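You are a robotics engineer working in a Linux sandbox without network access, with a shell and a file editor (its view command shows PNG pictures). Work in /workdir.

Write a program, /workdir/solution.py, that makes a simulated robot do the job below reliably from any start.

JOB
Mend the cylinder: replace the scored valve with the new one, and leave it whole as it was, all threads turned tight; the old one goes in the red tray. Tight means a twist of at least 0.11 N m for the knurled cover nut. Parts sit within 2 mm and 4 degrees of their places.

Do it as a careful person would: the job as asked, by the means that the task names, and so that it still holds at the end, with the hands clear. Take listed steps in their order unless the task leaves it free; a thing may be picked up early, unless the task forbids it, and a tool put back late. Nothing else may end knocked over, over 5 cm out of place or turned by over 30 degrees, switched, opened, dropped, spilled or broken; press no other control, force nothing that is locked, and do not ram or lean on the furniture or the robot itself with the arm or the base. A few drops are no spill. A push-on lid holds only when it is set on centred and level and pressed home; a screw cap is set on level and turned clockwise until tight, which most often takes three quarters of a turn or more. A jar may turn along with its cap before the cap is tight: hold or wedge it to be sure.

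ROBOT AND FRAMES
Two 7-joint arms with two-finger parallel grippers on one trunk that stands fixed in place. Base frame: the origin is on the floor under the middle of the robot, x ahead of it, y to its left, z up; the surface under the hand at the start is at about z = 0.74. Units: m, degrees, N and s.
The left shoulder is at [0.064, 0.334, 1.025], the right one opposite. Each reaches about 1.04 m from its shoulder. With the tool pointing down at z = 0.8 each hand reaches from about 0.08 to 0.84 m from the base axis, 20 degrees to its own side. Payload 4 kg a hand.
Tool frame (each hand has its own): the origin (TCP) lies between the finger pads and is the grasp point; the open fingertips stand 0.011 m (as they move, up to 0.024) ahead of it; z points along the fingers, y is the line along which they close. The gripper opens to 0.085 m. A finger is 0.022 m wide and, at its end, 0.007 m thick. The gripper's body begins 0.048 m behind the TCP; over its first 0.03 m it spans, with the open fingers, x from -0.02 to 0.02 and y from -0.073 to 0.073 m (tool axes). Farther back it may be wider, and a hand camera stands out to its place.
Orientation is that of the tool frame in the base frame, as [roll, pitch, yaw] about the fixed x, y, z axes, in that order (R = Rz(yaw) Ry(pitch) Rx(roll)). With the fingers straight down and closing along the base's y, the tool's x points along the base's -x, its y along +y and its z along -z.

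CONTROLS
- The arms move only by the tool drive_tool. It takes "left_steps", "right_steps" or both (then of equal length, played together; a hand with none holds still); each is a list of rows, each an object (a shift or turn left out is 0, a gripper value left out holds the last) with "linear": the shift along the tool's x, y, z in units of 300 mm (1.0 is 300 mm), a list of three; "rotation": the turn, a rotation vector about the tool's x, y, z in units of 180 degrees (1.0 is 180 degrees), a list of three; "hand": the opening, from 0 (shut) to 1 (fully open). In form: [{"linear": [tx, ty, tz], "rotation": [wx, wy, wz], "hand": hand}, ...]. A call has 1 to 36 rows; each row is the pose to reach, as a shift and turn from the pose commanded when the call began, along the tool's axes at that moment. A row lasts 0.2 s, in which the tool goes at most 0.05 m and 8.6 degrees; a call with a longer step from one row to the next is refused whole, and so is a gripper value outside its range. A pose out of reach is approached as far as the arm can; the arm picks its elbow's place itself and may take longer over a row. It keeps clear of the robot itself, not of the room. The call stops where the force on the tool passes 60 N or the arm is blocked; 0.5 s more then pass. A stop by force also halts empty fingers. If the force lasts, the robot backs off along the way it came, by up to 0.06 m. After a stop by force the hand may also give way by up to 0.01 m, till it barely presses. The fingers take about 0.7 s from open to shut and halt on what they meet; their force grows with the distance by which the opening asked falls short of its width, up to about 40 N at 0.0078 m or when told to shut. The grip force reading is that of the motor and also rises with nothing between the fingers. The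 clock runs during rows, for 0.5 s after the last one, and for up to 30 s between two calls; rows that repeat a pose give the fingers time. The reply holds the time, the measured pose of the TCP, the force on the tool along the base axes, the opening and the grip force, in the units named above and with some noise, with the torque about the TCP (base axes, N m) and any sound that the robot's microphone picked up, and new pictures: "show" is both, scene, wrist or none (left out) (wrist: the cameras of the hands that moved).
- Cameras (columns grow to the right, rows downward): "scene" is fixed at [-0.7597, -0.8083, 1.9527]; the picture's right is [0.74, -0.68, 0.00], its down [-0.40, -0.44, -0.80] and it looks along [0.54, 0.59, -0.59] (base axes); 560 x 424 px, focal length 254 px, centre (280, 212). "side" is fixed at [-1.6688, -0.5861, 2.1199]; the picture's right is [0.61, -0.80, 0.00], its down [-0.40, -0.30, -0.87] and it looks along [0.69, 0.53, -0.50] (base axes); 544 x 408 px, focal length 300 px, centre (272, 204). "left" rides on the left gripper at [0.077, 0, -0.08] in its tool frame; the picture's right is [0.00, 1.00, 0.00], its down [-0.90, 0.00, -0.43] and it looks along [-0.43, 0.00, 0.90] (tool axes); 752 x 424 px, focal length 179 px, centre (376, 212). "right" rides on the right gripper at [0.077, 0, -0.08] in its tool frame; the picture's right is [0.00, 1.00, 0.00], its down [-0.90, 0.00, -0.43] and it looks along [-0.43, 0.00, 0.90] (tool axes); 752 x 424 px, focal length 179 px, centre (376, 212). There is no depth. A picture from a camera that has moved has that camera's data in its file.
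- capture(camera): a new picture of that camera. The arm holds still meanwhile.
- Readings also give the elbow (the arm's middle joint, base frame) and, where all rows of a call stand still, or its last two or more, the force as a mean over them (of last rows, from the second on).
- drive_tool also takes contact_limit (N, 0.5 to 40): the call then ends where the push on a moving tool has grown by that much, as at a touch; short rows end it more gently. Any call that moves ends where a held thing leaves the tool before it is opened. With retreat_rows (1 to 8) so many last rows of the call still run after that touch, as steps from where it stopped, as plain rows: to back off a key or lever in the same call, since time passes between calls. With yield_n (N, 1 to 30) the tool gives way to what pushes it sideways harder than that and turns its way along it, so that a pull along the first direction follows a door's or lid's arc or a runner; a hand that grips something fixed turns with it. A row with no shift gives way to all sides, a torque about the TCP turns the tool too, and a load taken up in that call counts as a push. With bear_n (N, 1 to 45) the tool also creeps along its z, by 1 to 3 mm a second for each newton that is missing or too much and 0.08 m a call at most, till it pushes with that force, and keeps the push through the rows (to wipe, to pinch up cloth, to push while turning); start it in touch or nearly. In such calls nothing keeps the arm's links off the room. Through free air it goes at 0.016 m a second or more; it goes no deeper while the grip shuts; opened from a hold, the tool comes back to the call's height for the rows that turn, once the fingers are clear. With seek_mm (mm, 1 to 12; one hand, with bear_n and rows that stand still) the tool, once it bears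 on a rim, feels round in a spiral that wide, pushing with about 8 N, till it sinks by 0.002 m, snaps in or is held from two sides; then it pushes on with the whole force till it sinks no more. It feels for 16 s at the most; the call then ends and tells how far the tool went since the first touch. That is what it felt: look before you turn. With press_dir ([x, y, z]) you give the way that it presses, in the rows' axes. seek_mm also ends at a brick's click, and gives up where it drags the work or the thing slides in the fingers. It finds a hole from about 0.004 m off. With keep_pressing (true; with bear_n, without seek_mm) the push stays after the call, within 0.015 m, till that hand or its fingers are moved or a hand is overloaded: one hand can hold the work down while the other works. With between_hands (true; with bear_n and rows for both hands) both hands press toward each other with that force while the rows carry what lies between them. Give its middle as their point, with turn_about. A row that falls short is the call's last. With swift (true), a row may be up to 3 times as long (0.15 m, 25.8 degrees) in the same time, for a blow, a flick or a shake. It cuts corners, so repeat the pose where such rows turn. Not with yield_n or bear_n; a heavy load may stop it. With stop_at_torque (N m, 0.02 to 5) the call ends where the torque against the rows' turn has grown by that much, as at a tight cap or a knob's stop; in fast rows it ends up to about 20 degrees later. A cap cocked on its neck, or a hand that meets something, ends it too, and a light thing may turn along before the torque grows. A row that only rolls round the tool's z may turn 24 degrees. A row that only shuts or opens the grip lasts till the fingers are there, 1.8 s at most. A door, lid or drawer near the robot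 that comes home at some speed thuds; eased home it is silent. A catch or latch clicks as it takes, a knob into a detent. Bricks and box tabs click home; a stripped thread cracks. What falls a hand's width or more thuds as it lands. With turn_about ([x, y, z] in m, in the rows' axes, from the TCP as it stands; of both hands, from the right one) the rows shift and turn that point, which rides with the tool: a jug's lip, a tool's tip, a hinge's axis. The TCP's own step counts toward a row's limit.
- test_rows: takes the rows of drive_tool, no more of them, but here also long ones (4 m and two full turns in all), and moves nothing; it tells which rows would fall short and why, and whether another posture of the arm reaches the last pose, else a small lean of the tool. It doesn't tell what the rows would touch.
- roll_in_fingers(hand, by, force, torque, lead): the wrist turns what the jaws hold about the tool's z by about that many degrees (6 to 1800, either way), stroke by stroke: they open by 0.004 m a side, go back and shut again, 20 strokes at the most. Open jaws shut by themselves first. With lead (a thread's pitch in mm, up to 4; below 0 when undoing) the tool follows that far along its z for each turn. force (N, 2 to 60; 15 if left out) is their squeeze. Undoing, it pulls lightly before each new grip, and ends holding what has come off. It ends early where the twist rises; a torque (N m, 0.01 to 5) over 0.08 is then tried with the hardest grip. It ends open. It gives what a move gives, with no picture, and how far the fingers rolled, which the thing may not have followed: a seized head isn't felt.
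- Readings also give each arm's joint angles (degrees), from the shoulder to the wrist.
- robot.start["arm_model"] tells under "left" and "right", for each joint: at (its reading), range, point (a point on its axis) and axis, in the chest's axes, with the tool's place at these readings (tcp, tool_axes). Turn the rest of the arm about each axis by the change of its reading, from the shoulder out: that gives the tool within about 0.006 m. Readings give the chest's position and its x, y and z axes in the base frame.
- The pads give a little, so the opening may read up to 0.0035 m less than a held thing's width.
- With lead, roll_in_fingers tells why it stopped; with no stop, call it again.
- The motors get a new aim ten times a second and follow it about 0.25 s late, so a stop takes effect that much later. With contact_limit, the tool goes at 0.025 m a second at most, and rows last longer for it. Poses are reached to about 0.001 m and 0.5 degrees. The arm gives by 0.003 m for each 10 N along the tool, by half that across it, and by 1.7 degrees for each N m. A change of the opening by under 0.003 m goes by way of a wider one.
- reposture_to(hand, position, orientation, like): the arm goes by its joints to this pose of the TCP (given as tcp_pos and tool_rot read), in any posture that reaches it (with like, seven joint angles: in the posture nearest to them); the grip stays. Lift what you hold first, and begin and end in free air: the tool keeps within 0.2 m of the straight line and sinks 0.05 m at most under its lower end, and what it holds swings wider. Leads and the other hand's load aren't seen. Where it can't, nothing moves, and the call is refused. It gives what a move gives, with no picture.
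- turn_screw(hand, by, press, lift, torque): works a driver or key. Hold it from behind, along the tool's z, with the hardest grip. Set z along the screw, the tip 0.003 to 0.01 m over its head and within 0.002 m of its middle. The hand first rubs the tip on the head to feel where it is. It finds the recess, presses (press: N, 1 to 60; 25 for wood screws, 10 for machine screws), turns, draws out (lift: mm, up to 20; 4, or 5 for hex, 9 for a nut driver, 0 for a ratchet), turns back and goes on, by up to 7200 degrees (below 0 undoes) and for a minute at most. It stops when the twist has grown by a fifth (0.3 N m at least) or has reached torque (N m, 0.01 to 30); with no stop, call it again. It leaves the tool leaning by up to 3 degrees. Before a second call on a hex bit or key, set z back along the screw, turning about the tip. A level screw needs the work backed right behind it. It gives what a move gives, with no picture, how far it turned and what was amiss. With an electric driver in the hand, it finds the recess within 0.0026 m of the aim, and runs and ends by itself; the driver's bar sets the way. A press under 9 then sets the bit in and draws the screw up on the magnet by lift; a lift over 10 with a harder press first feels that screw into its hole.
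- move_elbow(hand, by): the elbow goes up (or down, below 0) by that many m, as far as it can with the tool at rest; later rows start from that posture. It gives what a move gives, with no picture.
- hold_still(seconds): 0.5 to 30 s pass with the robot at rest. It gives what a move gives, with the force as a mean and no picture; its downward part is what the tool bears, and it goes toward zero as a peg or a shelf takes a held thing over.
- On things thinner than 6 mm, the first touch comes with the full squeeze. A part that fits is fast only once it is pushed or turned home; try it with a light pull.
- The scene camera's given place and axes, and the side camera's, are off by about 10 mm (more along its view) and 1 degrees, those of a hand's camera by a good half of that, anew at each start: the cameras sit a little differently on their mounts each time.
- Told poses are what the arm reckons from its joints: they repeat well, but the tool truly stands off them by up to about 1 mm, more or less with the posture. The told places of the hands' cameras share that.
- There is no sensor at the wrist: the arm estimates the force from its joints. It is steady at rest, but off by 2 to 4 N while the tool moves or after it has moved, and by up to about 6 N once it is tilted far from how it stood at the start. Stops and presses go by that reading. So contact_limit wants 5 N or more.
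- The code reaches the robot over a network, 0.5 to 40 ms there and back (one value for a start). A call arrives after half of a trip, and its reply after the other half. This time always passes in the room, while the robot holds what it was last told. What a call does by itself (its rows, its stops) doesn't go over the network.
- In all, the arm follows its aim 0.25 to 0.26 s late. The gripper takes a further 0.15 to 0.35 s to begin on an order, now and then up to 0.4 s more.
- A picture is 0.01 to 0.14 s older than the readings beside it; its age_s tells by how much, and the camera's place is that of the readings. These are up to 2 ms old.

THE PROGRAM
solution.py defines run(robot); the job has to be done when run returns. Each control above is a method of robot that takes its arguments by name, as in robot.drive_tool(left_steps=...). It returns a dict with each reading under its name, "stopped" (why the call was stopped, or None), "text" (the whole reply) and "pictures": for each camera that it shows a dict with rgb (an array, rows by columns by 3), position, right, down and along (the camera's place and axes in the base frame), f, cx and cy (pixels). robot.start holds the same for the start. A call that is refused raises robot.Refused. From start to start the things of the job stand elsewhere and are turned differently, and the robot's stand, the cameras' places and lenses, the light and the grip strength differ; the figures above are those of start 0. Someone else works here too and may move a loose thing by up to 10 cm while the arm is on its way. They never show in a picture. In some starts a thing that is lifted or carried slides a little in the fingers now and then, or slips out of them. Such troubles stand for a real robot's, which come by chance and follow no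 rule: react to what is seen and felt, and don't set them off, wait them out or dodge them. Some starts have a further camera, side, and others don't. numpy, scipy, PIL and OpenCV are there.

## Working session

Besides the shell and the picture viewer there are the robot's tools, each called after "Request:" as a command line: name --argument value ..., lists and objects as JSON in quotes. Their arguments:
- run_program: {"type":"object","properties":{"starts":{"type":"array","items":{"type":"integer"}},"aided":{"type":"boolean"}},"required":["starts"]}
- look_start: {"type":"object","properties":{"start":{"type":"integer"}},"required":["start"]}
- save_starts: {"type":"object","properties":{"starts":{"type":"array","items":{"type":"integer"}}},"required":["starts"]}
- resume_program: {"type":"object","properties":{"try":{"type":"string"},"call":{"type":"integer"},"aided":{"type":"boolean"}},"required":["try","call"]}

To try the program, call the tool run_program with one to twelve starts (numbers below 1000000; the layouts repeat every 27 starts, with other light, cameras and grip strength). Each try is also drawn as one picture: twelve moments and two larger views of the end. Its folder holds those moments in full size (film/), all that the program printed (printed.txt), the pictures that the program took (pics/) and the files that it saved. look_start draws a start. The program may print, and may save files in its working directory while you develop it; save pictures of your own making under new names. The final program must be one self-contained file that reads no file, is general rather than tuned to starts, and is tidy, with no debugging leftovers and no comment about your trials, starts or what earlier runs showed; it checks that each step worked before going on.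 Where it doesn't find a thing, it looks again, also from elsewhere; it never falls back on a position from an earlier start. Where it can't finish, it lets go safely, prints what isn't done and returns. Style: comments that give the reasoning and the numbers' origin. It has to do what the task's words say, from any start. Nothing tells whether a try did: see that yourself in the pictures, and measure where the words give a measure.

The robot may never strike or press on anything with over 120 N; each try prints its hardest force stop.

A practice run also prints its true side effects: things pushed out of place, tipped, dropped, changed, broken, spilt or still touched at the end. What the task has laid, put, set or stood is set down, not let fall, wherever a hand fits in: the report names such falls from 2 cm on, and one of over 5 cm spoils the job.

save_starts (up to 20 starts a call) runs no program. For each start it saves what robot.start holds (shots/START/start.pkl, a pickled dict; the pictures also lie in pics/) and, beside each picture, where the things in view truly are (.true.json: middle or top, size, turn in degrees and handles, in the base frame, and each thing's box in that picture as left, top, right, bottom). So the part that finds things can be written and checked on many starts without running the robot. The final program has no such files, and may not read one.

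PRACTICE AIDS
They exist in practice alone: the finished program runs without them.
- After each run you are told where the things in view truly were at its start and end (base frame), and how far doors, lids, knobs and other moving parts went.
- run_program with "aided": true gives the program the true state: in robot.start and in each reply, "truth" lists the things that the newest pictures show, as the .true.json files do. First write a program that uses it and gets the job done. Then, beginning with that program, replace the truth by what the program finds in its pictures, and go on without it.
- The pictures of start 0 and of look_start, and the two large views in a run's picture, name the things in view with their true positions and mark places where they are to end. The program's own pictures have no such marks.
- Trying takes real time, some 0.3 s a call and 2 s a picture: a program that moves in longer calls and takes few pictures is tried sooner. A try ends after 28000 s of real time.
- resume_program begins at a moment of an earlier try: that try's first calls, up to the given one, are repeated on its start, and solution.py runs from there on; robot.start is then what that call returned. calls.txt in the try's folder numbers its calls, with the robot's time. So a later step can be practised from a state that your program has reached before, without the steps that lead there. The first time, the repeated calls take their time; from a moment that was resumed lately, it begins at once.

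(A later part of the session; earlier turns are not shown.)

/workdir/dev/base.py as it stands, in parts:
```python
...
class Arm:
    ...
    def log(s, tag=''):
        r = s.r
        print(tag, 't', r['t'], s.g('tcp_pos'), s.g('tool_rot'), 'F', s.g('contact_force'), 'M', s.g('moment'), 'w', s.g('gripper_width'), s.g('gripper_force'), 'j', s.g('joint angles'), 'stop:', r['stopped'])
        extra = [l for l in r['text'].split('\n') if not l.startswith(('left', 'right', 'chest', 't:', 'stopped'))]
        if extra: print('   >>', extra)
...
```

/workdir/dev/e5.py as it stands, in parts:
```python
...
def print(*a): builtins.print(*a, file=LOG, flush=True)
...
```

Request:
run_program --starts '[1,2,3,4,5,6,7,8,10,11,16,24]' --aided true

```text
start 1: the program ran to its end; ended at 613 s after 309 calls; force stops 0; side effects: slide valve scored was dropped, not set down; picture: runs/011_start1/film.png
truly, at the start (base frame, m): new valve middle [0.638, -0.381, 0.75], turned -145.0 degrees; steam chest cover middle [0.6, -0.52, 0.847], turned -90.0 degrees; knurled cover nut middle [0.566, -0.478, 0.846], turned -90.0 degrees; knurled cover nut middle [0.633, -0.479, 0.846], turned -90.0 degrees; knurled cover nut middle [0.567, -0.561, 0.846], turned -90.0 degrees; knurled cover nut middle [0.634, -0.562, 0.846], turned -90.0 degrees; worn tray top [0.474, -0.549, 0.744], turned -169.0 degrees; red tray middle [0.474, -0.549, 0.751], turned -169.0 degrees; steam chest leaflet middle [0.81, -0.527, 0.873], turned -86.0 degrees
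truly, at the end (base frame, m): new valve middle [0.638, -0.381, 0.75], turned -145.0 degrees; steam chest cover middle [0.591, -0.71, 0.753], turned -180.0 degrees; knurled cover nut middle [0.56, -0.379, 0.746], turned -158.0 degrees; knurled cover nut middle [0.5, -0.359, 0.746], turned -158.0 degrees; knurled cover nut middle [0.431, -0.429, 0.746], turned -158.0 degrees; knurled cover nut middle [0.49, -0.42, 0.746], turned 22.0 degrees; scored valve middle [0.441, -0.466, 0.75], turned 125.0 degrees; worn tray top [0.474, -0.549, 0.744], turned -169.0 degrees; red tray middle [0.474, -0.549, 0.751], turned -169.0 degrees; steam chest leaflet middle [0.81, -0.527, 0.873], turned -86.0 degrees; firebar middle [0.524, 0.25, 0.761], turned -90.0 degrees; firebar middle [0.546, 0.25, 0.761], turned -90.0 degrees; firebar middle [0.568, 0.25, 0.761], turned -90.0 degrees; firebar middle [0.59, 0.25, 0.761], turned -90.0 degrees; firebar middle [0.612, 0.25, 0.761], turned -90.0 degrees; firebar rest middle [0.601, 0.25, 0.752], turned -90.0 degrees
                         ~~~^^^^^^^^
  File "solution.py", line 107, in chk
    snap('lost', what); a.call('hold_still', seconds=2); a.move([*a.cp[:2], .95], hand=.085); snap('lost', what); raise RuntimeError('lost ' + what)
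                                                                                                                  ^^^^^^^^^^^^^^^^^^^^^^^^^^^^^^^^^^
RuntimeError: lost scored

start 2: the program ran to its end; ended at 1316 s after 641 calls; force stops 0; side effects: none; picture: runs/011_start2/film.png
truly, at the start (base frame, m): new valve middle [0.5, -0.276, 0.75], turned 70.0 degrees; steam chest cover middle [0.55, -0.47, 0.847], turned -90.0 degrees; knurled cover nut middle [0.517, -0.428, 0.846], turned -90.0 degrees; knurled cover nut middle [0.584, -0.428, 0.846], turned -90.0 degrees; knurled cover nut middle [0.517, -0.511, 0.846], turned -90.0 degrees; knurled cover nut middle [0.584, -0.511, 0.846], turned -90.0 degrees; worn tray top [0.545, -0.645, 0.744], turned -90.0 degrees; red tray middle [0.545, -0.645, 0.751], turned -90.0 degrees; ashpan middle [0.531, -0.104, 0.766], turned -90.0 degrees; steam chest leaflet middle [0.813, -0.507, 0.873], turned -74.0 degrees
truly, at the end (base frame, m): new valve middle [0.551, -0.475, 0.822], turned -90.0 degrees; steam chest cover middle [0.549, -0.471, 0.847], turned -90.0 degrees; knurled cover nut middle [0.517, -0.428, 0.846], turned -179.0 degrees; knurled cover nut middle [0.584, -0.428, 0.846], turned 178.0 degrees; knurled cover nut middle [0.517, -0.511, 0.846], turned -177.0 degrees; knurled cover nut middle [0.584, -0.511, 0.846], turned -176.0 degrees; scored valve middle [0.545, -0.648, 0.754], turned -90.0 degrees; worn tray top [0.545, -0.645, 0.744], turned -90.0 degrees; red tray middle [0.545, -0.645, 0.751], turned -90.0 degrees; steam chest leaflet middle [0.813, -0.507, 0.873], turned -74.0 degrees; firebar middle [0.474, 0.3, 0.761], turned -90.0 degrees; firebar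 middle [0.496, 0.3, 0.761], turned -90.0 degrees; firebar middle [0.518, 0.3, 0.761], turned -90.0 degrees; firebar middle [0.54, 0.3, 0.761], turned -90.0 degrees; firebar middle [0.562, 0.3, 0.761], turned -90.0 degrees; firebar rest middle [0.551, 0.3, 0.752], turned -90.0 degrees

start 3: the program ran to its end; ended at 1357 s after 635 calls; force stops 0; side effects: none; picture: runs/011_start3/film.png
truly, at the start (base frame, m): new valve middle [0.532, -0.282, 0.75], turned -38.0 degrees; steam chest cover middle [0.55, -0.47, 0.847], turned -90.0 degrees; knurled cover nut middle [0.517, -0.428, 0.846], turned -90.0 degrees; knurled cover nut middle [0.584, -0.428, 0.846], turned -90.0 degrees; knurled cover nut middle [0.517, -0.511, 0.846], turned -90.0 degrees; knurled cover nut middle [0.584, -0.511, 0.846], turned -90.0 degrees; worn tray top [0.431, -0.475, 0.744], turned -87.0 degrees; ashpan middle [0.531, -0.104, 0.766], turned -90.0 degrees; copper fire ring middle [0.683, -0.1, 0.752], turned -90.0 degrees; red tray middle [0.431, -0.475, 0.751], turned -87.0 degrees; steel fire arch middle [0.666, 0.078, 0.763], turned 0.0 degrees; damper middle [0.661, 0.172, 0.754], turned -90.0 degrees; steam chest leaflet middle [0.806, -0.523, 0.873], turned -74.0 degrees; grate leaflet middle [0.885, 0.1, 0.873], turned -90.0 degrees
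truly, at the end (base frame, m): new valve middle [0.55, -0.475, 0.822], turned -90.0 degrees; steam chest cover middle [0.551, -0.471, 0.847], turned -90.0 degrees; knurled cover nut middle [0.517, -0.428, 0.846], turned -59.0 degrees; knurled cover nut middle [0.584, -0.428, 0.848], turned 14.0 degrees; knurled cover nut middle [0.517, -0.511, 0.846], turned -176.0 degrees; knurled cover nut middle [0.584, -0.511, 0.846], turned -52.0 degrees; scored valve middle [0.431, -0.479, 0.754], turned -90.0 degrees; worn tray top [0.431, -0.475, 0.744], turned -87.0 degrees; red tray middle [0.431, -0.475, 0.751], turned -87.0 degrees; steam chest leaflet middle [0.806, -0.523, 0.873], turned -74.0 degrees; firebar middle [0.474, 0.3, 0.761], turned -90.0 degrees; firebar middle [0.496, 0.3, 0.761], turned -90.0 degrees; firebar middle [0.518, 0.3, 0.761], turned -90.0 degrees; firebar middle [0.54, 0.3, 0.761], turned -90.0 degrees; firebar middle [0.562, 0.3, 0.761], turned -90.0 degrees; firebar rest middle [0.551, 0.3, 0.752], turned -90.0 degrees

start 4: the program ran to its end; ended at 1346 s after 643 calls; force stops 0; side effects: none; picture: runs/011_start4/film.png
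truly, at the start (base frame, m): new valve middle [0.654, -0.315, 0.75], turned 71.0 degrees; steam chest cover middle [0.55, -0.47, 0.847], turned -90.0 degrees; knurled cover nut middle [0.517, -0.428, 0.846], turned -90.0 degrees; knurled cover nut middle [0.584, -0.428, 0.846], turned -90.0 degrees; knurled cover nut middle [0.517, -0.511, 0.846], turned -90.0 degrees; knurled cover nut middle [0.584, -0.511, 0.846], turned -90.0 degrees; worn tray top [0.523, -0.606, 0.744], turned -177.0 degrees; ashpan middle [0.531, -0.104, 0.766], turned -90.0 degrees; red tray middle [0.523, -0.606, 0.751], turned -177.0 degrees; copper fire ring middle [0.683, -0.1, 0.752], turned -90.0 degrees; steel fire arch middle [0.666, 0.078, 0.763], turned 0.0 degrees
truly, at the end (base frame, m): new valve middle [0.55, -0.475, 0.822], turned -90.0 degrees; steam chest cover middle [0.549, -0.47, 0.847], turned -90.0 degrees; knurled cover nut middle [0.517, -0.428, 0.846], turned -177.0 degrees; knurled cover nut middle [0.584, -0.428, 0.846], turned -176.0 degrees; knurled cover nut middle [0.517, -0.511, 0.846], turned -176.0 degrees; knurled cover nut middle [0.584, -0.511, 0.846], turned -51.0 degrees; scored valve middle [0.523, -0.61, 0.754], turned -90.0 degrees; worn tray top [0.523, -0.606, 0.744], turned -177.0 degrees; red tray middle [0.523, -0.606, 0.751], turned -177.0 degrees; steam chest leaflet middle [0.838, -0.445, 0.873], turned -99.0 degrees; firebar middle [0.474, 0.3, 0.761], turned -90.0 degrees; firebar middle [0.496, 0.3, 0.761], turned -90.0 degrees; firebar middle [0.518, 0.3, 0.761], turned -90.0 degrees; firebar middle [0.54, 0.3, 0.761], turned -90.0 degrees; firebar middle [0.562, 0.3, 0.761], turned -90.0 degrees; firebar rest middle [0.551,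 0.3, 0.752], turned -90.0 degrees

start 5: the program ran to its end; ended at 1231 s after 642 calls; force stops 0; side effects: none; picture: runs/011_start5/film.png
truly, at the start (base frame, m): new valve middle [0.345, -0.471, 0.75], turned 156.0 degrees; steam chest cover middle [0.55, -0.47, 0.847], turned -90.0 degrees; knurled cover nut middle [0.517, -0.428, 0.846], turned -90.0 degrees; knurled cover nut middle [0.584, -0.428, 0.846], turned -90.0 degrees; knurled cover nut middle [0.517, -0.511, 0.846], turned -90.0 degrees; knurled cover nut middle [0.584, -0.511, 0.846], turned -90.0 degrees; worn tray top [0.545, -0.645, 0.744], turned -90.0 degrees; red tray middle [0.545, -0.645, 0.751], turned -90.0 degrees; ashpan middle [0.531, -0.104, 0.766], turned -90.0 degrees; steel fire arch middle [0.666, 0.078, 0.763], turned 0.0 degrees
truly, at the end (base frame, m): new valve middle [0.55, -0.475, 0.822], turned -90.0 degrees; steam chest cover middle [0.557, -0.48, 0.857], turned -106.0 degrees; knurled cover nut middle [0.517, -0.428, 0.847], turned -76.0 degrees; knurled cover nut middle [0.612, -0.362, 0.747], turned 169.0 degrees; knurled cover nut middle [0.517, -0.511, 0.849], turned -40.0 degrees; knurled cover nut middle [0.53, -0.562, 0.746], turned -148.0 degrees; scored valve middle [0.545, -0.648, 0.754], turned -90.0 degrees; worn tray top [0.545, -0.645, 0.744], turned -90.0 degrees; red tray middle [0.545, -0.645, 0.751], turned -90.0 degrees; steam chest leaflet middle [0.82, -0.596, 0.873], turned -93.0 degrees; firebar middle [0.474, 0.3, 0.761], turned -90.0 degrees; firebar middle [0.496, 0.3, 0.761], turned -90.0 degrees; firebar middle [0.518, 0.3, 0.761], turned -90.0 degrees; firebar middle [0.54, 0.3, 0.761], turned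 -90.0 degrees; firebar middle [0.562, 0.3, 0.761], turned -90.0 degrees; firebar rest middle [0.551, 0.3, 0.752], turned -90.0 degrees

start 6: the program ran to its end; ended at 1333 s after 650 calls; force stops 0; side effects: none; picture: runs/011_start6/film.png
truly, at the start (base frame, m): new valve middle [0.406, -0.558, 0.75], turned -174.0 degrees; steam chest cover middle [0.6, -0.47, 0.847], turned -90.0 degrees; knurled cover nut middle [0.567, -0.428, 0.846], turned -90.0 degrees; knurled cover nut middle [0.634, -0.428, 0.846], turned -90.0 degrees; knurled cover nut middle [0.567, -0.511, 0.846], turned -90.0 degrees; knurled cover nut middle [0.634, -0.511, 0.846], turned -90.0 degrees; worn tray top [0.627, -0.605, 0.744], turned -165.0 degrees; red tray middle [0.627, -0.605, 0.751], turned -165.0 degrees; ashpan middle [0.581, -0.104, 0.766], turned -90.0 degrees; steam chest leaflet middle [0.848, -0.452, 0.873], turned -86.0 degrees
truly, at the end (base frame, m): new valve middle [0.6, -0.476, 0.822], turned -90.0 degrees; steam chest cover middle [0.6, -0.471, 0.847], turned -90.0 degrees; knurled cover nut middle [0.567, -0.428, 0.846], turned -175.0 degrees; knurled cover nut middle [0.634, -0.428, 0.846], turned -176.0 degrees; knurled cover nut middle [0.567, -0.511, 0.846], turned -171.0 degrees; knurled cover nut middle [0.634, -0.511, 0.846], turned 6.0 degrees; scored valve middle [0.629, -0.609, 0.754], turned -91.0 degrees; worn tray top [0.627, -0.605, 0.744], turned -165.0 degrees; red tray middle [0.627, -0.605, 0.751], turned -165.0 degrees; steam chest leaflet middle [0.848, -0.452, 0.873], turned -86.0 degrees; firebar middle [0.524, 0.3, 0.761], turned -90.0 degrees; firebar middle [0.546, 0.3, 0.761], turned -90.0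 degrees; firebar middle [0.568, 0.3, 0.761], turned -90.0 degrees; firebar middle [0.59, 0.3, 0.761], turned -90.0 degrees; firebar middle [0.612, 0.3, 0.761], turned -90.0 degrees; firebar rest middle [0.601, 0.3, 0.752], turned -90.0 degrees

start 7: the program ran to its end; ended at 311 s after 163 calls; force stops 0; side effects: none; picture: runs/011_start7/film.png
truly, at the start (base frame, m): new valve middle [0.501, -0.343, 0.75], turned 32.0 degrees; steam chest cover middle [0.55, -0.47, 0.847], turned -90.0 degrees; knurled cover nut middle [0.516, -0.428, 0.846], turned -90.0 degrees; knurled cover nut middle [0.583, -0.429, 0.846], turned -90.0 degrees; knurled cover nut middle [0.517, -0.511, 0.846], turned -90.0 degrees; knurled cover nut middle [0.584, -0.512, 0.846], turned -90.0 degrees; worn tray top [0.477, -0.595, 0.744], turned 149.0 degrees; ashpan middle [0.531, -0.104, 0.766], turned -90.0 degrees; copper fire ring middle [0.683, -0.1, 0.752], turned -90.0 degrees; steel fire arch middle [0.666, 0.078, 0.763], turned 0.0 degrees; red tray middle [0.477, -0.595, 0.751], turned 149.0 degrees; damper middle [0.661, 0.171, 0.754], turned -90.0 degrees; grate leaflet middle [0.885, 0.1, 0.873], turned -90.0 degrees
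truly, at the end (base frame, m): new valve middle [0.501, -0.343, 0.75], turned 32.0 degrees; steam chest cover middle [0.55, -0.47, 0.847], turned -90.0 degrees; knurled cover nut middle [0.431, -0.38, 0.746], turned -158.0 degrees; knurled cover nut middle [0.583, -0.429, 0.846], turned -90.0 degrees; knurled cover nut middle [0.517, -0.511, 0.846], turned -90.0 degrees; knurled cover nut middle [0.57, -0.318, 0.746], turned -157.0 degrees; worn tray top [0.477, -0.595, 0.744], turned 149.0 degrees; ashpan middle [0.531, -0.104, 0.766], turned -90.0 degrees; copper fire ring middle [0.683, -0.1, 0.752], turned -90.0 degrees; firebar middle [0.474, 0.3, 0.761], turned -90.0 degrees; red tray middle [0.477, -0.595, 0.751], turned 149.0 degrees; firebar middle [0.496, 0.3, 0.761], turned -90.0 degrees; firebar middle [0.518, 0.3, 0.761], turned -90.0 degrees; firebar middle [0.54, 0.3, 0.761], turned -90.0 degrees; steam chest leaflet middle [0.814, -0.571, 0.873], turned -81.0 degrees; firebar middle [0.562, 0.3, 0.761], turned -90.0 degrees
                           ~~~^^^^^^^^^
  File "solution.py", line 107, in chk
    snap('lost', what); a.call('hold_still', seconds=2); a.move([*a.cp[:2], .95], hand=.085); snap('lost', what); raise RuntimeError('lost ' + what)
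                                                                                                                  ^^^^^^^^^^^^^^^^^^^^^^^^^^^^^^^^^^
RuntimeError: lost nut

start 8: the program ran to its end; ended at 1442 s after 633 calls; force stops 0; side effects: none; picture: runs/011_start8/film.png
truly, at the start (base frame, m): new valve middle [0.644, -0.336, 0.75], turned -136.0 degrees; steam chest cover middle [0.65, -0.47, 0.847], turned -90.0 degrees; knurled cover nut middle [0.617, -0.428, 0.846], turned -90.0 degrees; knurled cover nut middle [0.684, -0.428, 0.846], turned -90.0 degrees; knurled cover nut middle [0.617, -0.511, 0.846], turned -90.0 degrees; knurled cover nut middle [0.684, -0.511, 0.846], turned -90.0 degrees; worn tray top [0.645, -0.645, 0.744], turned -90.0 degrees; red tray middle [0.645, -0.645, 0.751], turned -90.0 degrees; ashpan middle [0.631, -0.104, 0.766], turned -90.0 degrees
truly, at the end (base frame, m): new valve middle [0.65, -0.475, 0.822], turned -90.0 degrees; steam chest cover middle [0.649, -0.47, 0.847], turned -90.0 degrees; knurled cover nut middle [0.617, -0.428, 0.846], turned -173.0 degrees; knurled cover nut middle [0.684, -0.428, 0.848], turned 41.0 degrees; knurled cover nut middle [0.617, -0.511, 0.849], turned 133.0 degrees; knurled cover nut middle [0.684, -0.511, 0.846], turned 8.0 degrees; scored valve middle [0.646, -0.649, 0.754], turned -90.0 degrees; worn tray top [0.645, -0.645, 0.744], turned -90.0 degrees; red tray middle [0.645, -0.645, 0.751], turned -90.0 degrees; steam chest leaflet middle [0.959, -0.503, 0.873], turned -90.0 degrees; firebar middle [0.574, 0.3, 0.761], turned -90.0 degrees; firebar middle [0.596, 0.3, 0.761], turned -90.0 degrees; firebar middle [0.618, 0.3, 0.761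], turned -90.0 degrees; firebar middle [0.64, 0.3, 0.761], turned -90.0 degrees; ashpan middle [0.631, -0.104, 0.766], turned -90.0 degrees; firebar middle [0.662, 0.3, 0.761], turned -90.0 degrees

start 10: the program ran to its end; ended at 1275 s after 640 calls; force stops 0; side effects: none; picture: runs/011_start10/film.png
truly, at the start (base frame, m): new valve middle [0.568, -0.314, 0.75], turned 12.0 degrees; steam chest cover middle [0.55, -0.47, 0.847], turned -90.0 degrees; knurled cover nut middle [0.517, -0.428, 0.846], turned -90.0 degrees; knurled cover nut middle [0.584, -0.428, 0.846], turned -90.0 degrees; knurled cover nut middle [0.517, -0.511, 0.846], turned -90.0 degrees; knurled cover nut middle [0.584, -0.511, 0.846], turned -90.0 degrees; worn tray top [0.545, -0.645, 0.744], turned -90.0 degrees; ashpan middle [0.531, -0.104, 0.766], turned -90.0 degrees
truly, at the end (base frame, m): new valve middle [0.55, -0.476, 0.822], turned -90.0 degrees; steam chest cover middle [0.55, -0.47, 0.847], turned -90.0 degrees; knurled cover nut middle [0.517, -0.428, 0.846], turned -177.0 degrees; knurled cover nut middle [0.584, -0.428, 0.846], turned -178.0 degrees; knurled cover nut middle [0.517, -0.511, 0.846], turned -176.0 degrees; knurled cover nut middle [0.584, -0.511, 0.846], turned -172.0 degrees; scored valve middle [0.545, -0.648, 0.754], turned -90.0 degrees; worn tray top [0.545, -0.645, 0.744], turned -90.0 degrees; red tray middle [0.545, -0.645, 0.751], turned -90.0 degrees; steam chest leaflet middle [0.829, -0.412, 0.873], turned -89.0 degrees; firebar middle [0.474, 0.3, 0.761], turned -90.0 degrees; firebar middle [0.496, 0.3, 0.761], turned -90.0 degrees; firebar middle [0.518, 0.3, 0.761], turned -90.0 degrees; firebar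 middle [0.54, 0.3, 0.761], turned -90.0 degrees; firebar middle [0.562, 0.3, 0.761], turned -90.0 degrees; firebar rest middle [0.551, 0.3, 0.752], turned -90.0 degrees

start 11: the program ran to its end; ended at 1317 s after 643 calls; force stops 0; side effects: none; picture: runs/011_start11/film.png
truly, at the start (base frame, m): new valve middle [0.32, -0.547, 0.75], turned 50.0 degrees; steam chest cover middle [0.55, -0.47, 0.847], turned -90.0 degrees; knurled cover nut middle [0.517, -0.428, 0.846], turned -90.0 degrees; knurled cover nut middle [0.584, -0.428, 0.846], turned -90.0 degrees; knurled cover nut middle [0.517, -0.511, 0.846], turned -90.0 degrees; knurled cover nut middle [0.584, -0.511, 0.846], turned -90.0 degrees; worn tray top [0.682, -0.523, 0.744], turned -10.0 degrees; ashpan middle [0.531, -0.104, 0.766], turned -90.0 degrees
truly, at the end (base frame, m): new valve middle [0.551, -0.475, 0.822], turned -90.0 degrees; steam chest cover middle [0.549, -0.471, 0.847], turned -90.0 degrees; knurled cover nut middle [0.517, -0.428, 0.846], turned -176.0 degrees; knurled cover nut middle [0.584, -0.428, 0.846], turned -179.0 degrees; knurled cover nut middle [0.517, -0.511, 0.846], turned -171.0 degrees; knurled cover nut middle [0.584, -0.511, 0.846], turned -173.0 degrees; scored valve middle [0.687, -0.523, 0.754], turned 0.0 degrees; worn tray top [0.682, -0.523, 0.744], turned -10.0 degrees; red tray middle [0.682, -0.523, 0.751], turned -10.0 degrees; firebar middle [0.474, 0.3, 0.761], turned -90.0 degrees; steam chest leaflet middle [0.881, -0.44, 0.873], turned -90.0 degrees; firebar middle [0.496, 0.3, 0.761], turned -90.0 degrees; firebar middle [0.518, 0.3, 0.761], turned -90.0 degrees; firebar middle [0.54, 0.3, 0.761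], turned -90.0 degrees; firebar middle [0.562, 0.3, 0.761], turned -90.0 degrees; firebar rest middle [0.551, 0.3, 0.752], turned -90.0 degrees

start 16: the program ran to its end; ended at 1427 s after 639 calls; force stops 0; side effects: none; picture: runs/011_start16/film.png
truly, at the start (base frame, m): new valve middle [0.679, -0.374, 0.75], turned 119.0 degrees; steam chest cover middle [0.55, -0.47, 0.847], turned -90.0 degrees; knurled cover nut middle [0.517, -0.428, 0.846], turned -90.0 degrees; knurled cover nut middle [0.584, -0.428, 0.846], turned -90.0 degrees; knurled cover nut middle [0.517, -0.511, 0.846], turned -90.0 degrees; knurled cover nut middle [0.584, -0.511, 0.846], turned -90.0 degrees; worn tray top [0.545, -0.645, 0.744], turned -90.0 degrees; ashpan middle [0.531, -0.104, 0.766], turned -90.0 degrees; copper fire ring middle [0.683, -0.1, 0.752], turned -90.0 degrees; steel fire arch middle [0.666, 0.078, 0.763], turned 0.0 degrees
truly, at the end (base frame, m): new valve middle [0.55, -0.475, 0.822], turned -90.0 degrees; steam chest cover middle [0.549, -0.47, 0.847], turned -90.0 degrees; knurled cover nut middle [0.517, -0.428, 0.846], turned -178.0 degrees; knurled cover nut middle [0.584, -0.428, 0.846], turned -176.0 degrees; knurled cover nut middle [0.517, -0.511, 0.846], turned -177.0 degrees; knurled cover nut middle [0.584, -0.511, 0.846], turned -174.0 degrees; scored valve middle [0.544, -0.649, 0.754], turned -90.0 degrees; worn tray top [0.545, -0.645, 0.744], turned -90.0 degrees; red tray middle [0.545, -0.645, 0.751], turned -90.0 degrees; steam chest leaflet middle [0.856, -0.516, 0.873], turned -97.0 degrees; firebar middle [0.474, 0.3, 0.761], turned -90.0 degrees; firebar middle [0.496, 0.3, 0.761],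 turned -90.0 degrees; firebar middle [0.518, 0.3, 0.761], turned -90.0 degrees; firebar middle [0.54, 0.3, 0.761], turned -90.0 degrees; firebar middle [0.562, 0.3, 0.761], turned -90.0 degrees; firebar rest middle [0.551, 0.3, 0.752], turned -90.0 degrees

start 24: the program ran to its end; ended at 628 s after 282 calls; force stops 0; side effects: none; picture: runs/011_start24/film.png
truly, at the start (base frame, m): new valve middle [0.692, -0.603, 0.75], turned -19.0 degrees; steam chest cover middle [0.65, -0.47, 0.847], turned -90.0 degrees; knurled cover nut middle [0.617, -0.428, 0.846], turned -90.0 degrees; knurled cover nut middle [0.684, -0.428, 0.846], turned -90.0 degrees; knurled cover nut middle [0.617, -0.511, 0.846], turned -90.0 degrees; knurled cover nut middle [0.684, -0.511, 0.846], turned -90.0 degrees; worn tray top [0.606, -0.315, 0.744], turned -58.0 degrees; ashpan middle [0.631, -0.104, 0.766], turned -90.0 degrees; red tray middle [0.606, -0.315, 0.751], turned -58.0 degrees
truly, at the end (base frame, m): new valve middle [0.692, -0.603, 0.75], turned -19.0 degrees; steam chest cover middle [0.651, -0.47, 0.847], turned -90.0 degrees; knurled cover nut middle [0.61, -0.61, 0.746], turned 23.0 degrees; knurled cover nut middle [0.501, -0.382, 0.746], turned 23.0 degrees; knurled cover nut middle [0.55, -0.63, 0.746], turned 22.0 degrees; knurled cover nut middle [0.54, -0.571, 0.746], turned -157.0 degrees; worn tray top [0.606, -0.315, 0.744], turned -58.0 degrees; red tray middle [0.606, -0.315, 0.751], turned -58.0 degrees; steam chest leaflet middle [0.898, -0.489, 0.873], turned -91.0 degrees; firebar middle [0.574, 0.3, 0.761], turned -90.0 degrees; firebar middle [0.596, 0.3, 0.761], turned -90.0 degrees; firebar middle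 [0.618, 0.3, 0.761], turned -90.0 degrees; firebar middle [0.64, 0.3, 0.761], turned -90.0 degrees; ashpan middle [0.631, -0.104, 0.766], turned -90.0 degrees; firebar middle [0.662, 0.3, 0.761], turned -90.0 degrees; firebar rest middle [0.651, 0.3, 0.752], turned -90.0 degrees
w')
                ~~~^^^^^^^^
  File "solution.py", line 107, in chk
    snap('lost', what); a.call('hold_still', seconds=2); a.move([*a.cp[:2], .95], hand=.085); snap('lost', what); raise RuntimeError('lost ' + what)
                                                                                                                  ^^^^^^^^^^^^^^^^^^^^^^^^^^^^^^^^^^
RuntimeError: lost chest cover
```

```bash
cd /workdir; for d in runs/011*; do echo $d $(ls $d/*.pkl | tail -1) $(stat -c %y $d/001_survey0.pkl | cut -c12-19) $(stat -c %y $d/log.txt | cut -c12-19); done
```

```text
runs/011_start1 runs/011_start1/040_lost.pkl 15:32:08 15:45:17
runs/011_start10 runs/011_start10/083_end.pkl 15:32:34 15:59:40
runs/011_start11 runs/011_start11/083_end.pkl 15:31:40 16:01:00
runs/011_start16 runs/011_start16/083_end.pkl 15:32:39 16:02:09
runs/011_start2 runs/011_start2/083_end.pkl 15:32:35 16:01:14
runs/011_start24 runs/011_start24/034_lost.pkl 15:32:42 15:46:11
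runs/011_start3 runs/011_start3/083_end.pkl 15:32:07 16:00:31
runs/011_start4 runs/011_start4/083_end.pkl 15:31:42 16:00:26
runs/011_start5 runs/011_start5/083_end.pkl 15:31:46 15:58:25
runs/011_start6 runs/011_start6/083_end.pkl 15:32:08 15:59:48
runs/011_start7 runs/011_start7/021_lost.pkl 15:32:10 15:38:57
runs/011_start8 runs/011_start8/083_end.pkl 15:31:45 16:02:32
```

```bash
cd /workdir; for s in 1 7 24; do echo == $s; grep -v "err" runs/011_start$s/log.txt | tail -9 | cut -c1-330; done; echo == 5; grep -A9 "snap cov6" runs/011_start5/log.txt | grep -v err| cut -c1-200;  grep -A8 "snap cov8" runs/011_start5/log.txt | grep -v err | cut -c1-300; echo == slides; python3 - <<'EOF'
import re,glob,numpy as np
for f in sorted(glob.glob('runs/011*/log.txt')):
    prev=None
    for l in open(f):
        m=re.search(r'N (.*?) (\d+\.\d) (.*?) \[.*?\] (\S+) (\S+) rel \[(.*?)\] (\S+) w (\S+) (\S+)',l)
        if not m: continue
        cur=np.array([*map(float,m[6].split()),float(m[5]),float(m[7])]) if float(m[9])>20 else None
        if cur is not None and prev is not None and (np.abs((cur-prev+180)%360-180)>2).any(): print(f[9:-8],m[1],m[2],m[3],prev,cur,m[8],m[9])
        prev=cur
EOF
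```

```text
== 1
 t 603.7 [0.5996, -0.5229, 0.8477] [-179.8, 0.1, -90.2] F [-1.0, -0.1, 5.7] M [0.12, -0.04, 0.1] w 0.0296 0.1 j [-12.2, 46.2, 14.4, 75.2, -12.1, 59.9, -61.8] stop: None
 t 605.0 [0.5996, -0.5225, 0.8439] [179.9, 0.1, -90.3] F [-0.4, 0.8, -0.4] M [-0.05, -0.06, 0.02] w 0.0199 24.0 j [-12.2, 46.6, 14.4, 75.2, -12.2, 59.9, -61.9] stop: None
  N snap old0 605.0 scored [0.6, -0.525, 0.823] -90.0 0 rel [ 2.5 -0.4 20.9] -180 w 0.0199 24.0 None None
 t 608.4 [0.5995, -0.5225, 0.8972] [179.9, 0.1, -90.3] F [0.9, -1.4, -1.5] M [0.25, 0.2, -0.14] w 0.0199 23.5 j [-11.9, 43.1, 15.2, 71.4, -11.3, 67.1, -62.6] stop: None
  N snap old1 608.4 scored [0.6, -0.525, 0.876] -90.0 0 rel [ 2.5 -0.6 21.2] -180 w 0.0199 23.5 None None
  N over 609.7 scored [0.441, -0.466, 0.75] 125.0 0 rel [-82.4  33.8 148.4] 35 w 0.0 17.8 None None
  N snap lost 609.7 scored [0.441, -0.466, 0.75] 125.0 0 rel [-82.4  33.8 148.4] 35 w 0.0 17.8 None None
hold_still t 612.2 [0.4737, -0.549, 0.8981] [179.9, 0.1, -90.3] F [0.0, 0.4, 1.1] M [0.0, 0.07, -0.12] w 0.0 17.0 j [-17.3, 30.5, 16.2, 95.4, -9.9, 55.6, -53.3] stop: None
  N snap lost 613.1 scored [0.441, -0.466, 0.75] 125.0 0 rel [-83.3  32.  201.7] 35 w 0.0815 0.0 None None
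== 7
   >> ['fingers rolled: -290.0', 'strokes: 2']
  N snap off1 299.5 nut [0.583, -0.512, 0.857] -78.0 0 rel [ 0.5 -0.2 19.9] -68 w 0.0147 37.9 it has come off its thread and is still held None
  N up 300.3 nut [0.583, -0.512, 0.877] -78.0 0 rel [ 0.5 -0.1 19.7] -68 w 0.0147 37.9 None None
  N roll 301.8 nut [0.585, -0.511, 0.879] -157.0 0 rel [ 1.   0.5 19.2] -67 w 0.0147 38.2 None None
  N over 303.3 nut [0.57, -0.32, 0.878] -157.0 0 rel [ 0.4  0.2 19.4] -67 w 0.0147 37.9 None None
  N there 307.2 nut [0.571, -0.318, 0.746] -158.0 0 rel [ 2.7  0.5 29.9] -68 w 0.0 27.4 None None
  N snap lost 307.2 nut [0.571, -0.318, 0.746] -158.0 0 rel [ 2.7  0.5 29.9] -68 w 0.0 27.4 None None
hold_still t 309.8 [0.5703, -0.3207, 0.7759] [179.7, 0.0, 89.8] F [-3.5, -1.8, 15.4] M [-0.03, -0.08, 0.16] w 0.0 28.0 j [13.0, 46.4, 19.8, 93.4, -20.8, 43.6, 106.0] stop: None
  N snap lost 311.4 nut [0.583, -0.429, 0.846] -90.0 0 rel [-110.3   14.    99.6] 0 w 0.0847 0.1 None None
== 24
  N down 603.5 nut [0.55, -0.63, 0.746] 22.0 0 rel [-0.2 -0.7 19.7] -68 w 0.0148 44.1 None None
  N snap put3 605.9 nut [0.55, -0.63, 0.746] 22.0 0 rel [-0.1  0.3 42.3] -68 w 0.04 0.0 None None
elbow 608.6 [0.2499, -0.5959, 1.29] [0.2809, -0.524, 1.326] t 610.4 [0.5509, -0.63, 0.895] [-179.7, 0.0, -0.1] F [-0.4, -0.6, 0.2] M [0.01, -0.16, 0.05] w 0.04 0.1 j [-40.1, 44.6, -16.7, 70.0, 12.4, 67.2, 23.1] stop: None
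  N snap cov1 619.8 chest cover [0.65, -0.47, 0.847] -90.0 0 rel [ 0.3  0.6 18.1] 90 w 0.0239 43.4 None None
  N snap cov2 622.3 chest cover [0.651, -0.47, 0.847] -90.0 0 rel [ 1.3 -0.1 48.4] 90 w 0.0 35.1 stopped in row 9 (right hand): the held thing left the tool; the commanded pose is now the measured one None
  N roll 623.9 chest cover [0.651, -0.47, 0.847] -90.0 0 rel [-0.2 -0.8 48.6] -180 w 0.0 35.1 None None
  N snap lost 623.9 chest cover [0.651, -0.47, 0.847] -90.0 0 rel [-0.2 -0.8 48.6] -180 w 0.0 35.1 None None
hold_still t 626.5 [0.65, -0.47, 0.895] [179.9, 0.1, -90.0] F [-0.1, 0.5, -0.1] M [-0.1, 0.03, 0.12] w 0.0 35.7 j [8.7, 54.7, 53.3, 63.2, -41.7, 80.1, -52.1] stop: None
  N snap lost 627.9 chest cover [0.651, -0.47, 0.847] -90.0 0 rel [ -0.   -1.5 102.8] -180 w 0.0853 0.1 None None
== 5
  N snap cov6 679.0 chest cover [0.41, -0.339, 0.753] 0.0 0 rel [-0.4  0.2 56.2] 90 w 0.0451 0.0 None None
  N snap cov7 682.9 chest cover [0.409, -0.339, 0.753] 0.0 0 rel [-0.5 -0.  18. ] 90 w 0.024 43.7 None None
  N up 684.3 chest cover [0.409, -0.339, 0.879] 0.0 0 rel [-0.4 -0.2 17.8] 90 w 0.024 43.8 None None
  N roll 685.9 chest cover [0.409, -0.338, 0.879] -90.0 0 rel [-0.7 -0.4 18. ] 90 w 0.024 43.5 None None
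elbow 685.9 [0.2029, -0.203, 1.4] [0.1879, -0.3019, 1.4249] t 688.0 [0.4103, -0.3386, 0.8966] [-180.0, 0.2, 0.2] F [0.0, -0.4, -5.7] M [0.1, -0.05, -0.17] w 0.024 43.8 j [15.1, 17.9, 21.0, 117.4, -8.7
  N elbow 688.0 chest cover [0.409, -0.339, 0.879] -90.0 0 rel [-1.2  0.4 17.6] 90 w 0.024 43.8 None None
  N over 689.7 chest cover [0.55, -0.469, 0.874] -94.0 0 rel [-0.  -0.5 22.3] 86 w 0.024 43.7 None None
  N there 693.0 chest cover [0.549, -0.47, 0.865] -94.0 0 rel [-0.7 -0.6 22.8] 86 w 0.024 43.6 None None
  N snap cov8 693.0 chest cover [0.549, -0.47, 0.865] -94.0 0 rel [-0.7 -0.6 22.8] 86 w 0.024 43.6 None None
 t 697.5 [0.5519, -0.4705, 0.8876] [179.9, -0.4, 0.1] F [-2.0, 0.6, -2.6] M [0.0, -0.19, -0.06] w 0.024 44.1 j [-4.0, 36.2, 19.8, 87.7, -13.6, 58.0, 27.4] stop: stopped in row 3 (right hand): the force on the tool changed by as much as was asked; the commanded pose now lies on the row's line, as far
bear t 699.6 [0.5519, -0.4704, 0.8876] [179.8, -0.5, 0.1] F [-2.4, -0.3, 3.2] M [-0.07, -0.32, 0.06] w 0.024 44.1 j [-4.0, 36.2, 19.7, 87.8, -13.6, 57.8, 27.5] stop: None
seek t 706.5 [0.5521, -0.4736, 0.8806] [-179.9, -0.5, -0.7] F [-0.5, -0.6, -2.0] M [0.01, -0.05, -0.04] w 0.0235 44.1 j [-4.7, 36.8, 19.3, 88.0, -14.0, 57.1, 27.3] stop: stopped in row 8 (right hand): it sank and bears again, or is held from two sides; the commanded pose is now the measured one
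   >> ['the right tool went since the first touch: [0.0001, -0.0033, -0.0068]']
  N snap cov9 706.5 chest cover [0.552, -0.473, 0.859] -97.0 13 rel [-0.3 -0.6 21.6] 84 w 0.0235 44.1 stopped in row 8 (right hand): it sank and bears again, or is held from two sides; the commanded pose is now the measured one None
elbow 710.5 [0.402, -0.198, 1.2321] [0.3008, -0.369, 1.3681] t 713.5 [0.5523, -0.4743, 0.8976] [-179.4, 0.2, -90.1] F [-1.1, -0.5, -0.6] M [0.12, -0.23, -0.13] w 0.04 0.1 j [-8.0, 35.2, 14.2, 86.6, -9.9, 59.0, -65.3] stop: None
== slides
start1 roll 577.0 chest cover [ 0.2  0.3 17.7  0.  90. ] [-0.4 -0.1 22.1  0.  90. ] 0.0239 24.2
start10 snap tray0 601.0 red tray [  3.1  -0.3  22.2   0.  180. ] [  0.4  -0.3 146.2   0.  180. ] 0.0201 36.4
start10 over 601.7 scored [  0.4  -0.3 146.2   0.  180. ] [  3.1  -0.4  22.1   0.  180. ] 0.0201 36.2
start11 snap tray0 611.2 red tray [ 4.10e+00 -1.00e-01  2.11e+01  0.00e+00 -1.80e+02] [1.000e-01 2.000e-01 1.461e+02 0.000e+00 1.700e+02] 0.02 41.6
start11 over 611.9 scored [1.000e-01 2.000e-01 1.461e+02 0.000e+00 1.700e+02] [ 4.10e+00 -1.00e-01  2.17e+01  0.00e+00  1.80e+02] 0.02 41.8
start16 elbow 299.8 nut [ -1.    0.6  20.1   1.  -68. ] [ -1.6   0.3  18.    0.  -67. ] 0.0147 26.7
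start16 snap tray0 597.3 red tray [3.1e+00 1.0e-01 2.1e+01 0.0e+00 1.8e+02] [1.00e-01 8.00e-01 1.46e+02 0.00e+00 1.80e+02] 0.02 26.5
start16 over 598.1 scored [1.00e-01 8.00e-01 1.46e+02 0.00e+00 1.80e+02] [   3.1   -0.4   21.7    1.  -180. ] 0.02 26.8
start2 snap tray0 617.7 red tray [ 3.00e+00 -1.00e-01  2.28e+01  0.00e+00 -1.80e+02] [   0.3    0.3  145.8    0.  -180. ] 0.02 31.8
start2 over 618.4 scored [   0.3    0.3  145.8    0.  -180. ] [   3.    -0.3   22.7    0.  -180. ] 0.02 32.4
start24 roll 327.4 nut [ -1.3  -0.3  20.    1.  113. ] [  0.9  -0.6  20.7   0.  113. ] 0.0148 43.6
start24 snap cov2 622.3 chest cover [ 0.3  0.6 18.1  0.  90. ] [ 1.3 -0.1 48.4  0.  90. ] 0.0 35.1
start24 roll 623.9 chest cover [ 1.3 -0.1 48.4  0.  90. ] [  -0.2   -0.8   48.6    0.  -180. ] 0.0 35.1
start3 snap tray0 617.1 red tray [ 4.00e+00  1.00e-01  2.12e+01  1.00e+00 -1.80e+02] [  -0.3   -0.6  146.2    0.  -177. ] 0.0199 29.1
start3 over 617.9 scored [  -0.3   -0.6  146.2    0.  -177. ] [  3.2   0.2  21.8   0.  180. ] 0.0199 29.1
start4 snap tray0 600.6 red tray [ 4.00e+00 -1.00e-01  2.21e+01  0.00e+00 -1.80e+02] [  1.    0.3 146.1   0.   93. ] 0.02 40.4
start4 over 601.3 scored [  1.    0.3 146.1   0.   93. ] [   4.    -0.2   22.     0.  -180. ] 0.02 40.5
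start5 snap tray0 604.4 red tray [   3.3   -0.2   24.8    1.  -180. ] [   0.     0.2  145.8    0.  -180. ] 0.02 43.8
start5 over 605.1 scored [   0.     0.2  145.8    0.  -180. ] [  3.3  -0.2  25.4   1.  180. ] 0.02 43.5
start5 over 689.7 chest cover [-1.2  0.4 17.6  0.  90. ] [-0.  -0.5 22.3  0.  86. ] 0.024 43.7
start5 snap cov9 706.5 chest cover [-0.7 -0.6 22.8  0.  86. ] [-0.3 -0.6 21.6 13.  84. ] 0.0235 44.1
start6 snap tray0 638.4 red tray [   3.4   -0.5   22.     0.  -180. ] [ -0.   -0.5 147.    0.  105. ] 0.02 39.6
start6 over 639.2 scored [ -0.   -0.5 147.    0.  105. ] [   3.4   -0.5   22.5    0.  -180. ] 0.02 40.0
start7 there 307.2 nut [  0.4   0.2  19.4   0.  -67. ] [  2.7   0.5  29.9   0.  -68. ] 0.0 27.4
start8 snap tray0 655.6 red tray [   3.9    0.    21.4    1.  -180. ] [  -0.8    0.3  146.4    0.  -180. ] 0.02 44.0
start8 over 656.5 scored [  -0.8    0.3  146.4    0.  -180. ] [ 2.90e+00 -1.00e-01  2.11e+01  0.00e+00  1.80e+02] 0.02 44.0
```

```bash
cd /workdir; sed -n '/snap low0/,/snap tight1/p' runs/011_start3/log.txt | grep -v "err\|N up\|N roll\|elbow\|N over" | sed 's/ j \[.*\] stop/ stop/' | cut -c1-200
```

```text
  N snap low0 732.9 nut [0.517, -0.429, 0.863] -158.0 0 rel [-1.   0.2 18.7] -68 w 0.0148 28.5 None None
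bear t 735.1 [0.5168, -0.4281, 0.8736] [-179.8, -0.1, 89.9] F [-0.4, 0.2, 0.7] M [0.08, -0.06, 0.0] w 0.0148 29.1 stop: None
   >> ['head pan, tilt: [-35.7, 37.6]']
  N snap on0 735.1 nut [0.517, -0.429, 0.854] -158.0 0 rel [-0.9  0.3 19.6] -68 w 0.0148 29.1 None None
fw t 739.1 [0.5165, -0.4284, 0.8733] [-180.0, -0.2, -150.1] F [-2.7, -2.5, 0.1] M [0.06, -0.1, -0.11] w 0.0148 28.6 stop: None
   >> ['head pan, tilt: [-35.7, 37.6]']
fw t 749.9 [0.5164, -0.4289, 0.873] [179.9, 0.2, -150.1] F [-1.0, -1.6, 0.4] M [0.17, -0.06, -0.22] w 0.0148 17.2 stop: None
   >> ['head pan, tilt: [-35.7, 37.6]']
fw t 759.7 [0.5164, -0.4288, 0.872] [-179.9, 0.1, -150.1] F [-4.0, -1.2, 0.5] M [-0.17, 0.03, 0.0] w 0.0148 16.1 stop: None
   >> ['head pan, tilt: [-35.7, 37.6]']
fw t 770.6 [0.5165, -0.4287, 0.8711] [179.9, 0.1, -150.1] F [-2.8, -0.4, 0.6] M [-0.02, -0.31, -0.05] w 0.0148 17.1 stop: None
   >> ['head pan, tilt: [-35.7, 37.6]']
fw t 780.6 [0.5164, -0.4288, 0.8708] [179.9, 0.2, -150.2] F [-2.2, -0.9, 0.9] M [0.15, -0.05, -0.07] w 0.0148 16.5 stop: None
   >> ['head pan, tilt: [-35.7, 37.6]']
fw t 790.5 [0.5162, -0.4289, 0.8699] [180.0, 0.3, -150.1] F [-2.2, -1.3, 0.3] M [0.13, -0.05, -0.01] w 0.0148 15.5 stop: None
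   >> ['head pan, tilt: [-35.7, 37.6]']
fw t 800.6 [0.5159, -0.429, 0.8693] [179.9, 0.0, -150.1] F [-2.7, -2.4, -0.4] M [0.2, -0.05, -0.07] w 0.0148 16.1 stop: None
   >> ['head pan, tilt: [-35.7, 37.6]']
fw t 811.2 [0.5164, -0.4289, 0.8687] [179.8, 0.1, -150.3] F [-3.8, -1.5, -0.2] M [-0.01, -0.06, -0.17] w 0.0148 15.8 stop: None
   >> ['head pan, tilt: [-35.7, 37.6]']
  N snap most0 816.9 nut [0.517, -0.428, 0.848] -173.0 0 rel [ 1.1 -0.4 21. ] -83 w 0.0253 0.1 None None
roll_in_fingers t 863.0 [0.5164, -0.4292, 0.8674] [179.9, 0.4, -127.0] F [-0.8, 0.5, -0.4] M [0.1, -0.17, -0.09] w 0.0239 0.1 stop: the twist at the wrist rose to the torque asked for
   >> ['head pan, tilt: [-35.7, 37.6]', 'fingers rolled: 620.0', 'strokes: 5']
  N snap tight0 864.1 nut [0.517, -0.428, 0.846] -59.0 0 rel [-0.8  0.3 44.2] -112 w 0.0239 0.2 None None
  N snap get1 869.0 nut [0.45, -0.6, 0.746] 22.0 0 rel [ 0.1  0.  43.8] -68 w 0.0401 0.1 None None
  N snap got1 874.0 nut [0.45, -0.6, 0.746] 22.0 0 rel [-0.1  0.1 18.8] -68 w 0.0148 28.3 None None
   >> ['head pan, tilt: [-35.7, 37.6]']
  N there 885.0 nut [0.583, -0.511, 0.873] -158.0 0 rel [ 0.8 -0.4 19.1] -68 w 0.0148 28.2 None None
  N snap hover1 885.0 nut [0.583, -0.511, 0.873] -158.0 0 rel [ 0.8 -0.4 19.1] -68 w 0.0148 28.2 None None
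  N snap low1 886.2 nut [0.584, -0.512, 0.863] -158.0 0 rel [ 0.3  0.  19.2] -68 w 0.0148 29.0 None None
bear t 888.4 [0.5838, -0.512, 0.8732] [-179.9, 0.1, 89.8] F [-0.6, 0.3, 1.0] M [0.14, -0.16, 0.08] w 0.0148 28.5 stop: None
   >> ['head pan, tilt: [-35.7, 37.6]']
  N snap on1 888.4 nut [0.584, -0.512, 0.854] -158.0 0 rel [ 0.   0.2 19.2] -68 w 0.0148 28.5 None None
fw t 892.8 [0.5842, -0.512, 0.8733] [180.0, -0.2, -149.7] F [-1.1, 1.2, 1.3] M [0.2, -0.03, 0.05] w 0.0148 28.7 stop: None
   >> ['head pan, tilt: [-35.7, 37.6]']
fw t 905.0 [0.584, -0.5116, 0.873] [-179.9, 0.1, -150.1] F [-6.6, 3.1, 0.6] M [0.28, -0.14, -0.11] w 0.0148 16.4 stop: None
   >> ['head pan, tilt: [-35.7, 37.6]']
fw t 917.7 [0.5834, -0.5118, 0.8729] [-179.7, -0.4, -150.3] F [-2.9, -3.3, 0.2] M [0.24, 0.13, -0.05] w 0.0148 16.7 stop: None
   >> ['head pan, tilt: [-35.7, 37.6]']
fw t 928.9 [0.5845, -0.511, 0.8719] [-179.8, -0.2, -150.3] F [-5.3, 3.6, 0.0] M [0.04, -0.19, -0.06] w 0.0148 15.5 stop: None
   >> ['head pan, tilt: [-35.7, 37.6]']
fw t 941.3 [0.5839, -0.5115, 0.8711] [-179.9, 0.0, -150.4] F [-4.8, 2.5, -0.1] M [0.18, 0.06, 0.03] w 0.0148 15.3 stop: None
   >> ['head pan, tilt: [-35.7, 37.6]']
fw t 952.6 [0.5843, -0.5115, 0.8705] [-179.8, 0.1, -150.2] F [-6.3, 2.4, -0.1] M [0.23, -0.13, 0.03] w 0.0148 15.6 stop: None
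   >> ['head pan, tilt: [-35.7, 37.6]']
fw t 963.0 [0.584, -0.5114, 0.8699] [-179.9, 0.0, -150.5] F [-6.2, 3.3, -0.1] M [0.11, -0.35, 0.01] w 0.0148 17.1 stop: None
   >> ['head pan, tilt: [-35.7, 37.6]']
fw t 975.6 [0.5842, -0.5113, 0.8689] [-179.9, -0.1, -150.0] F [-5.8, 3.5, 0.2] M [-0.07, -0.2, 0.06] w 0.0148 16.1 stop: None
   >> ['head pan, tilt: [-35.7, 37.6]']
  N snap most1 981.0 nut [0.584, -0.511, 0.848] -172.0 0 rel [ 2.4  0.  21.4] -82 w 0.0253 0.1 None None
roll_in_fingers t 1026.0 [0.584, -0.511, 0.8673] [179.9, -0.2, -119.6] F [-1.3, 0.2, -0.3] M [0.13, -0.19, 0.06] w 0.0239 0.0 stop: the twist at the wrist rose to the torque asked for
   >> ['head pan, tilt: [-35.7, 37.6]', 'fingers rolled: 610.0', 'strokes: 5']
  N snap tight1 1027.2 nut [0.584, -0.511, 0.846] -52.0 0 rel [-0.4  0.1 43.7] -112 w 0.0239 0.1 None None
```

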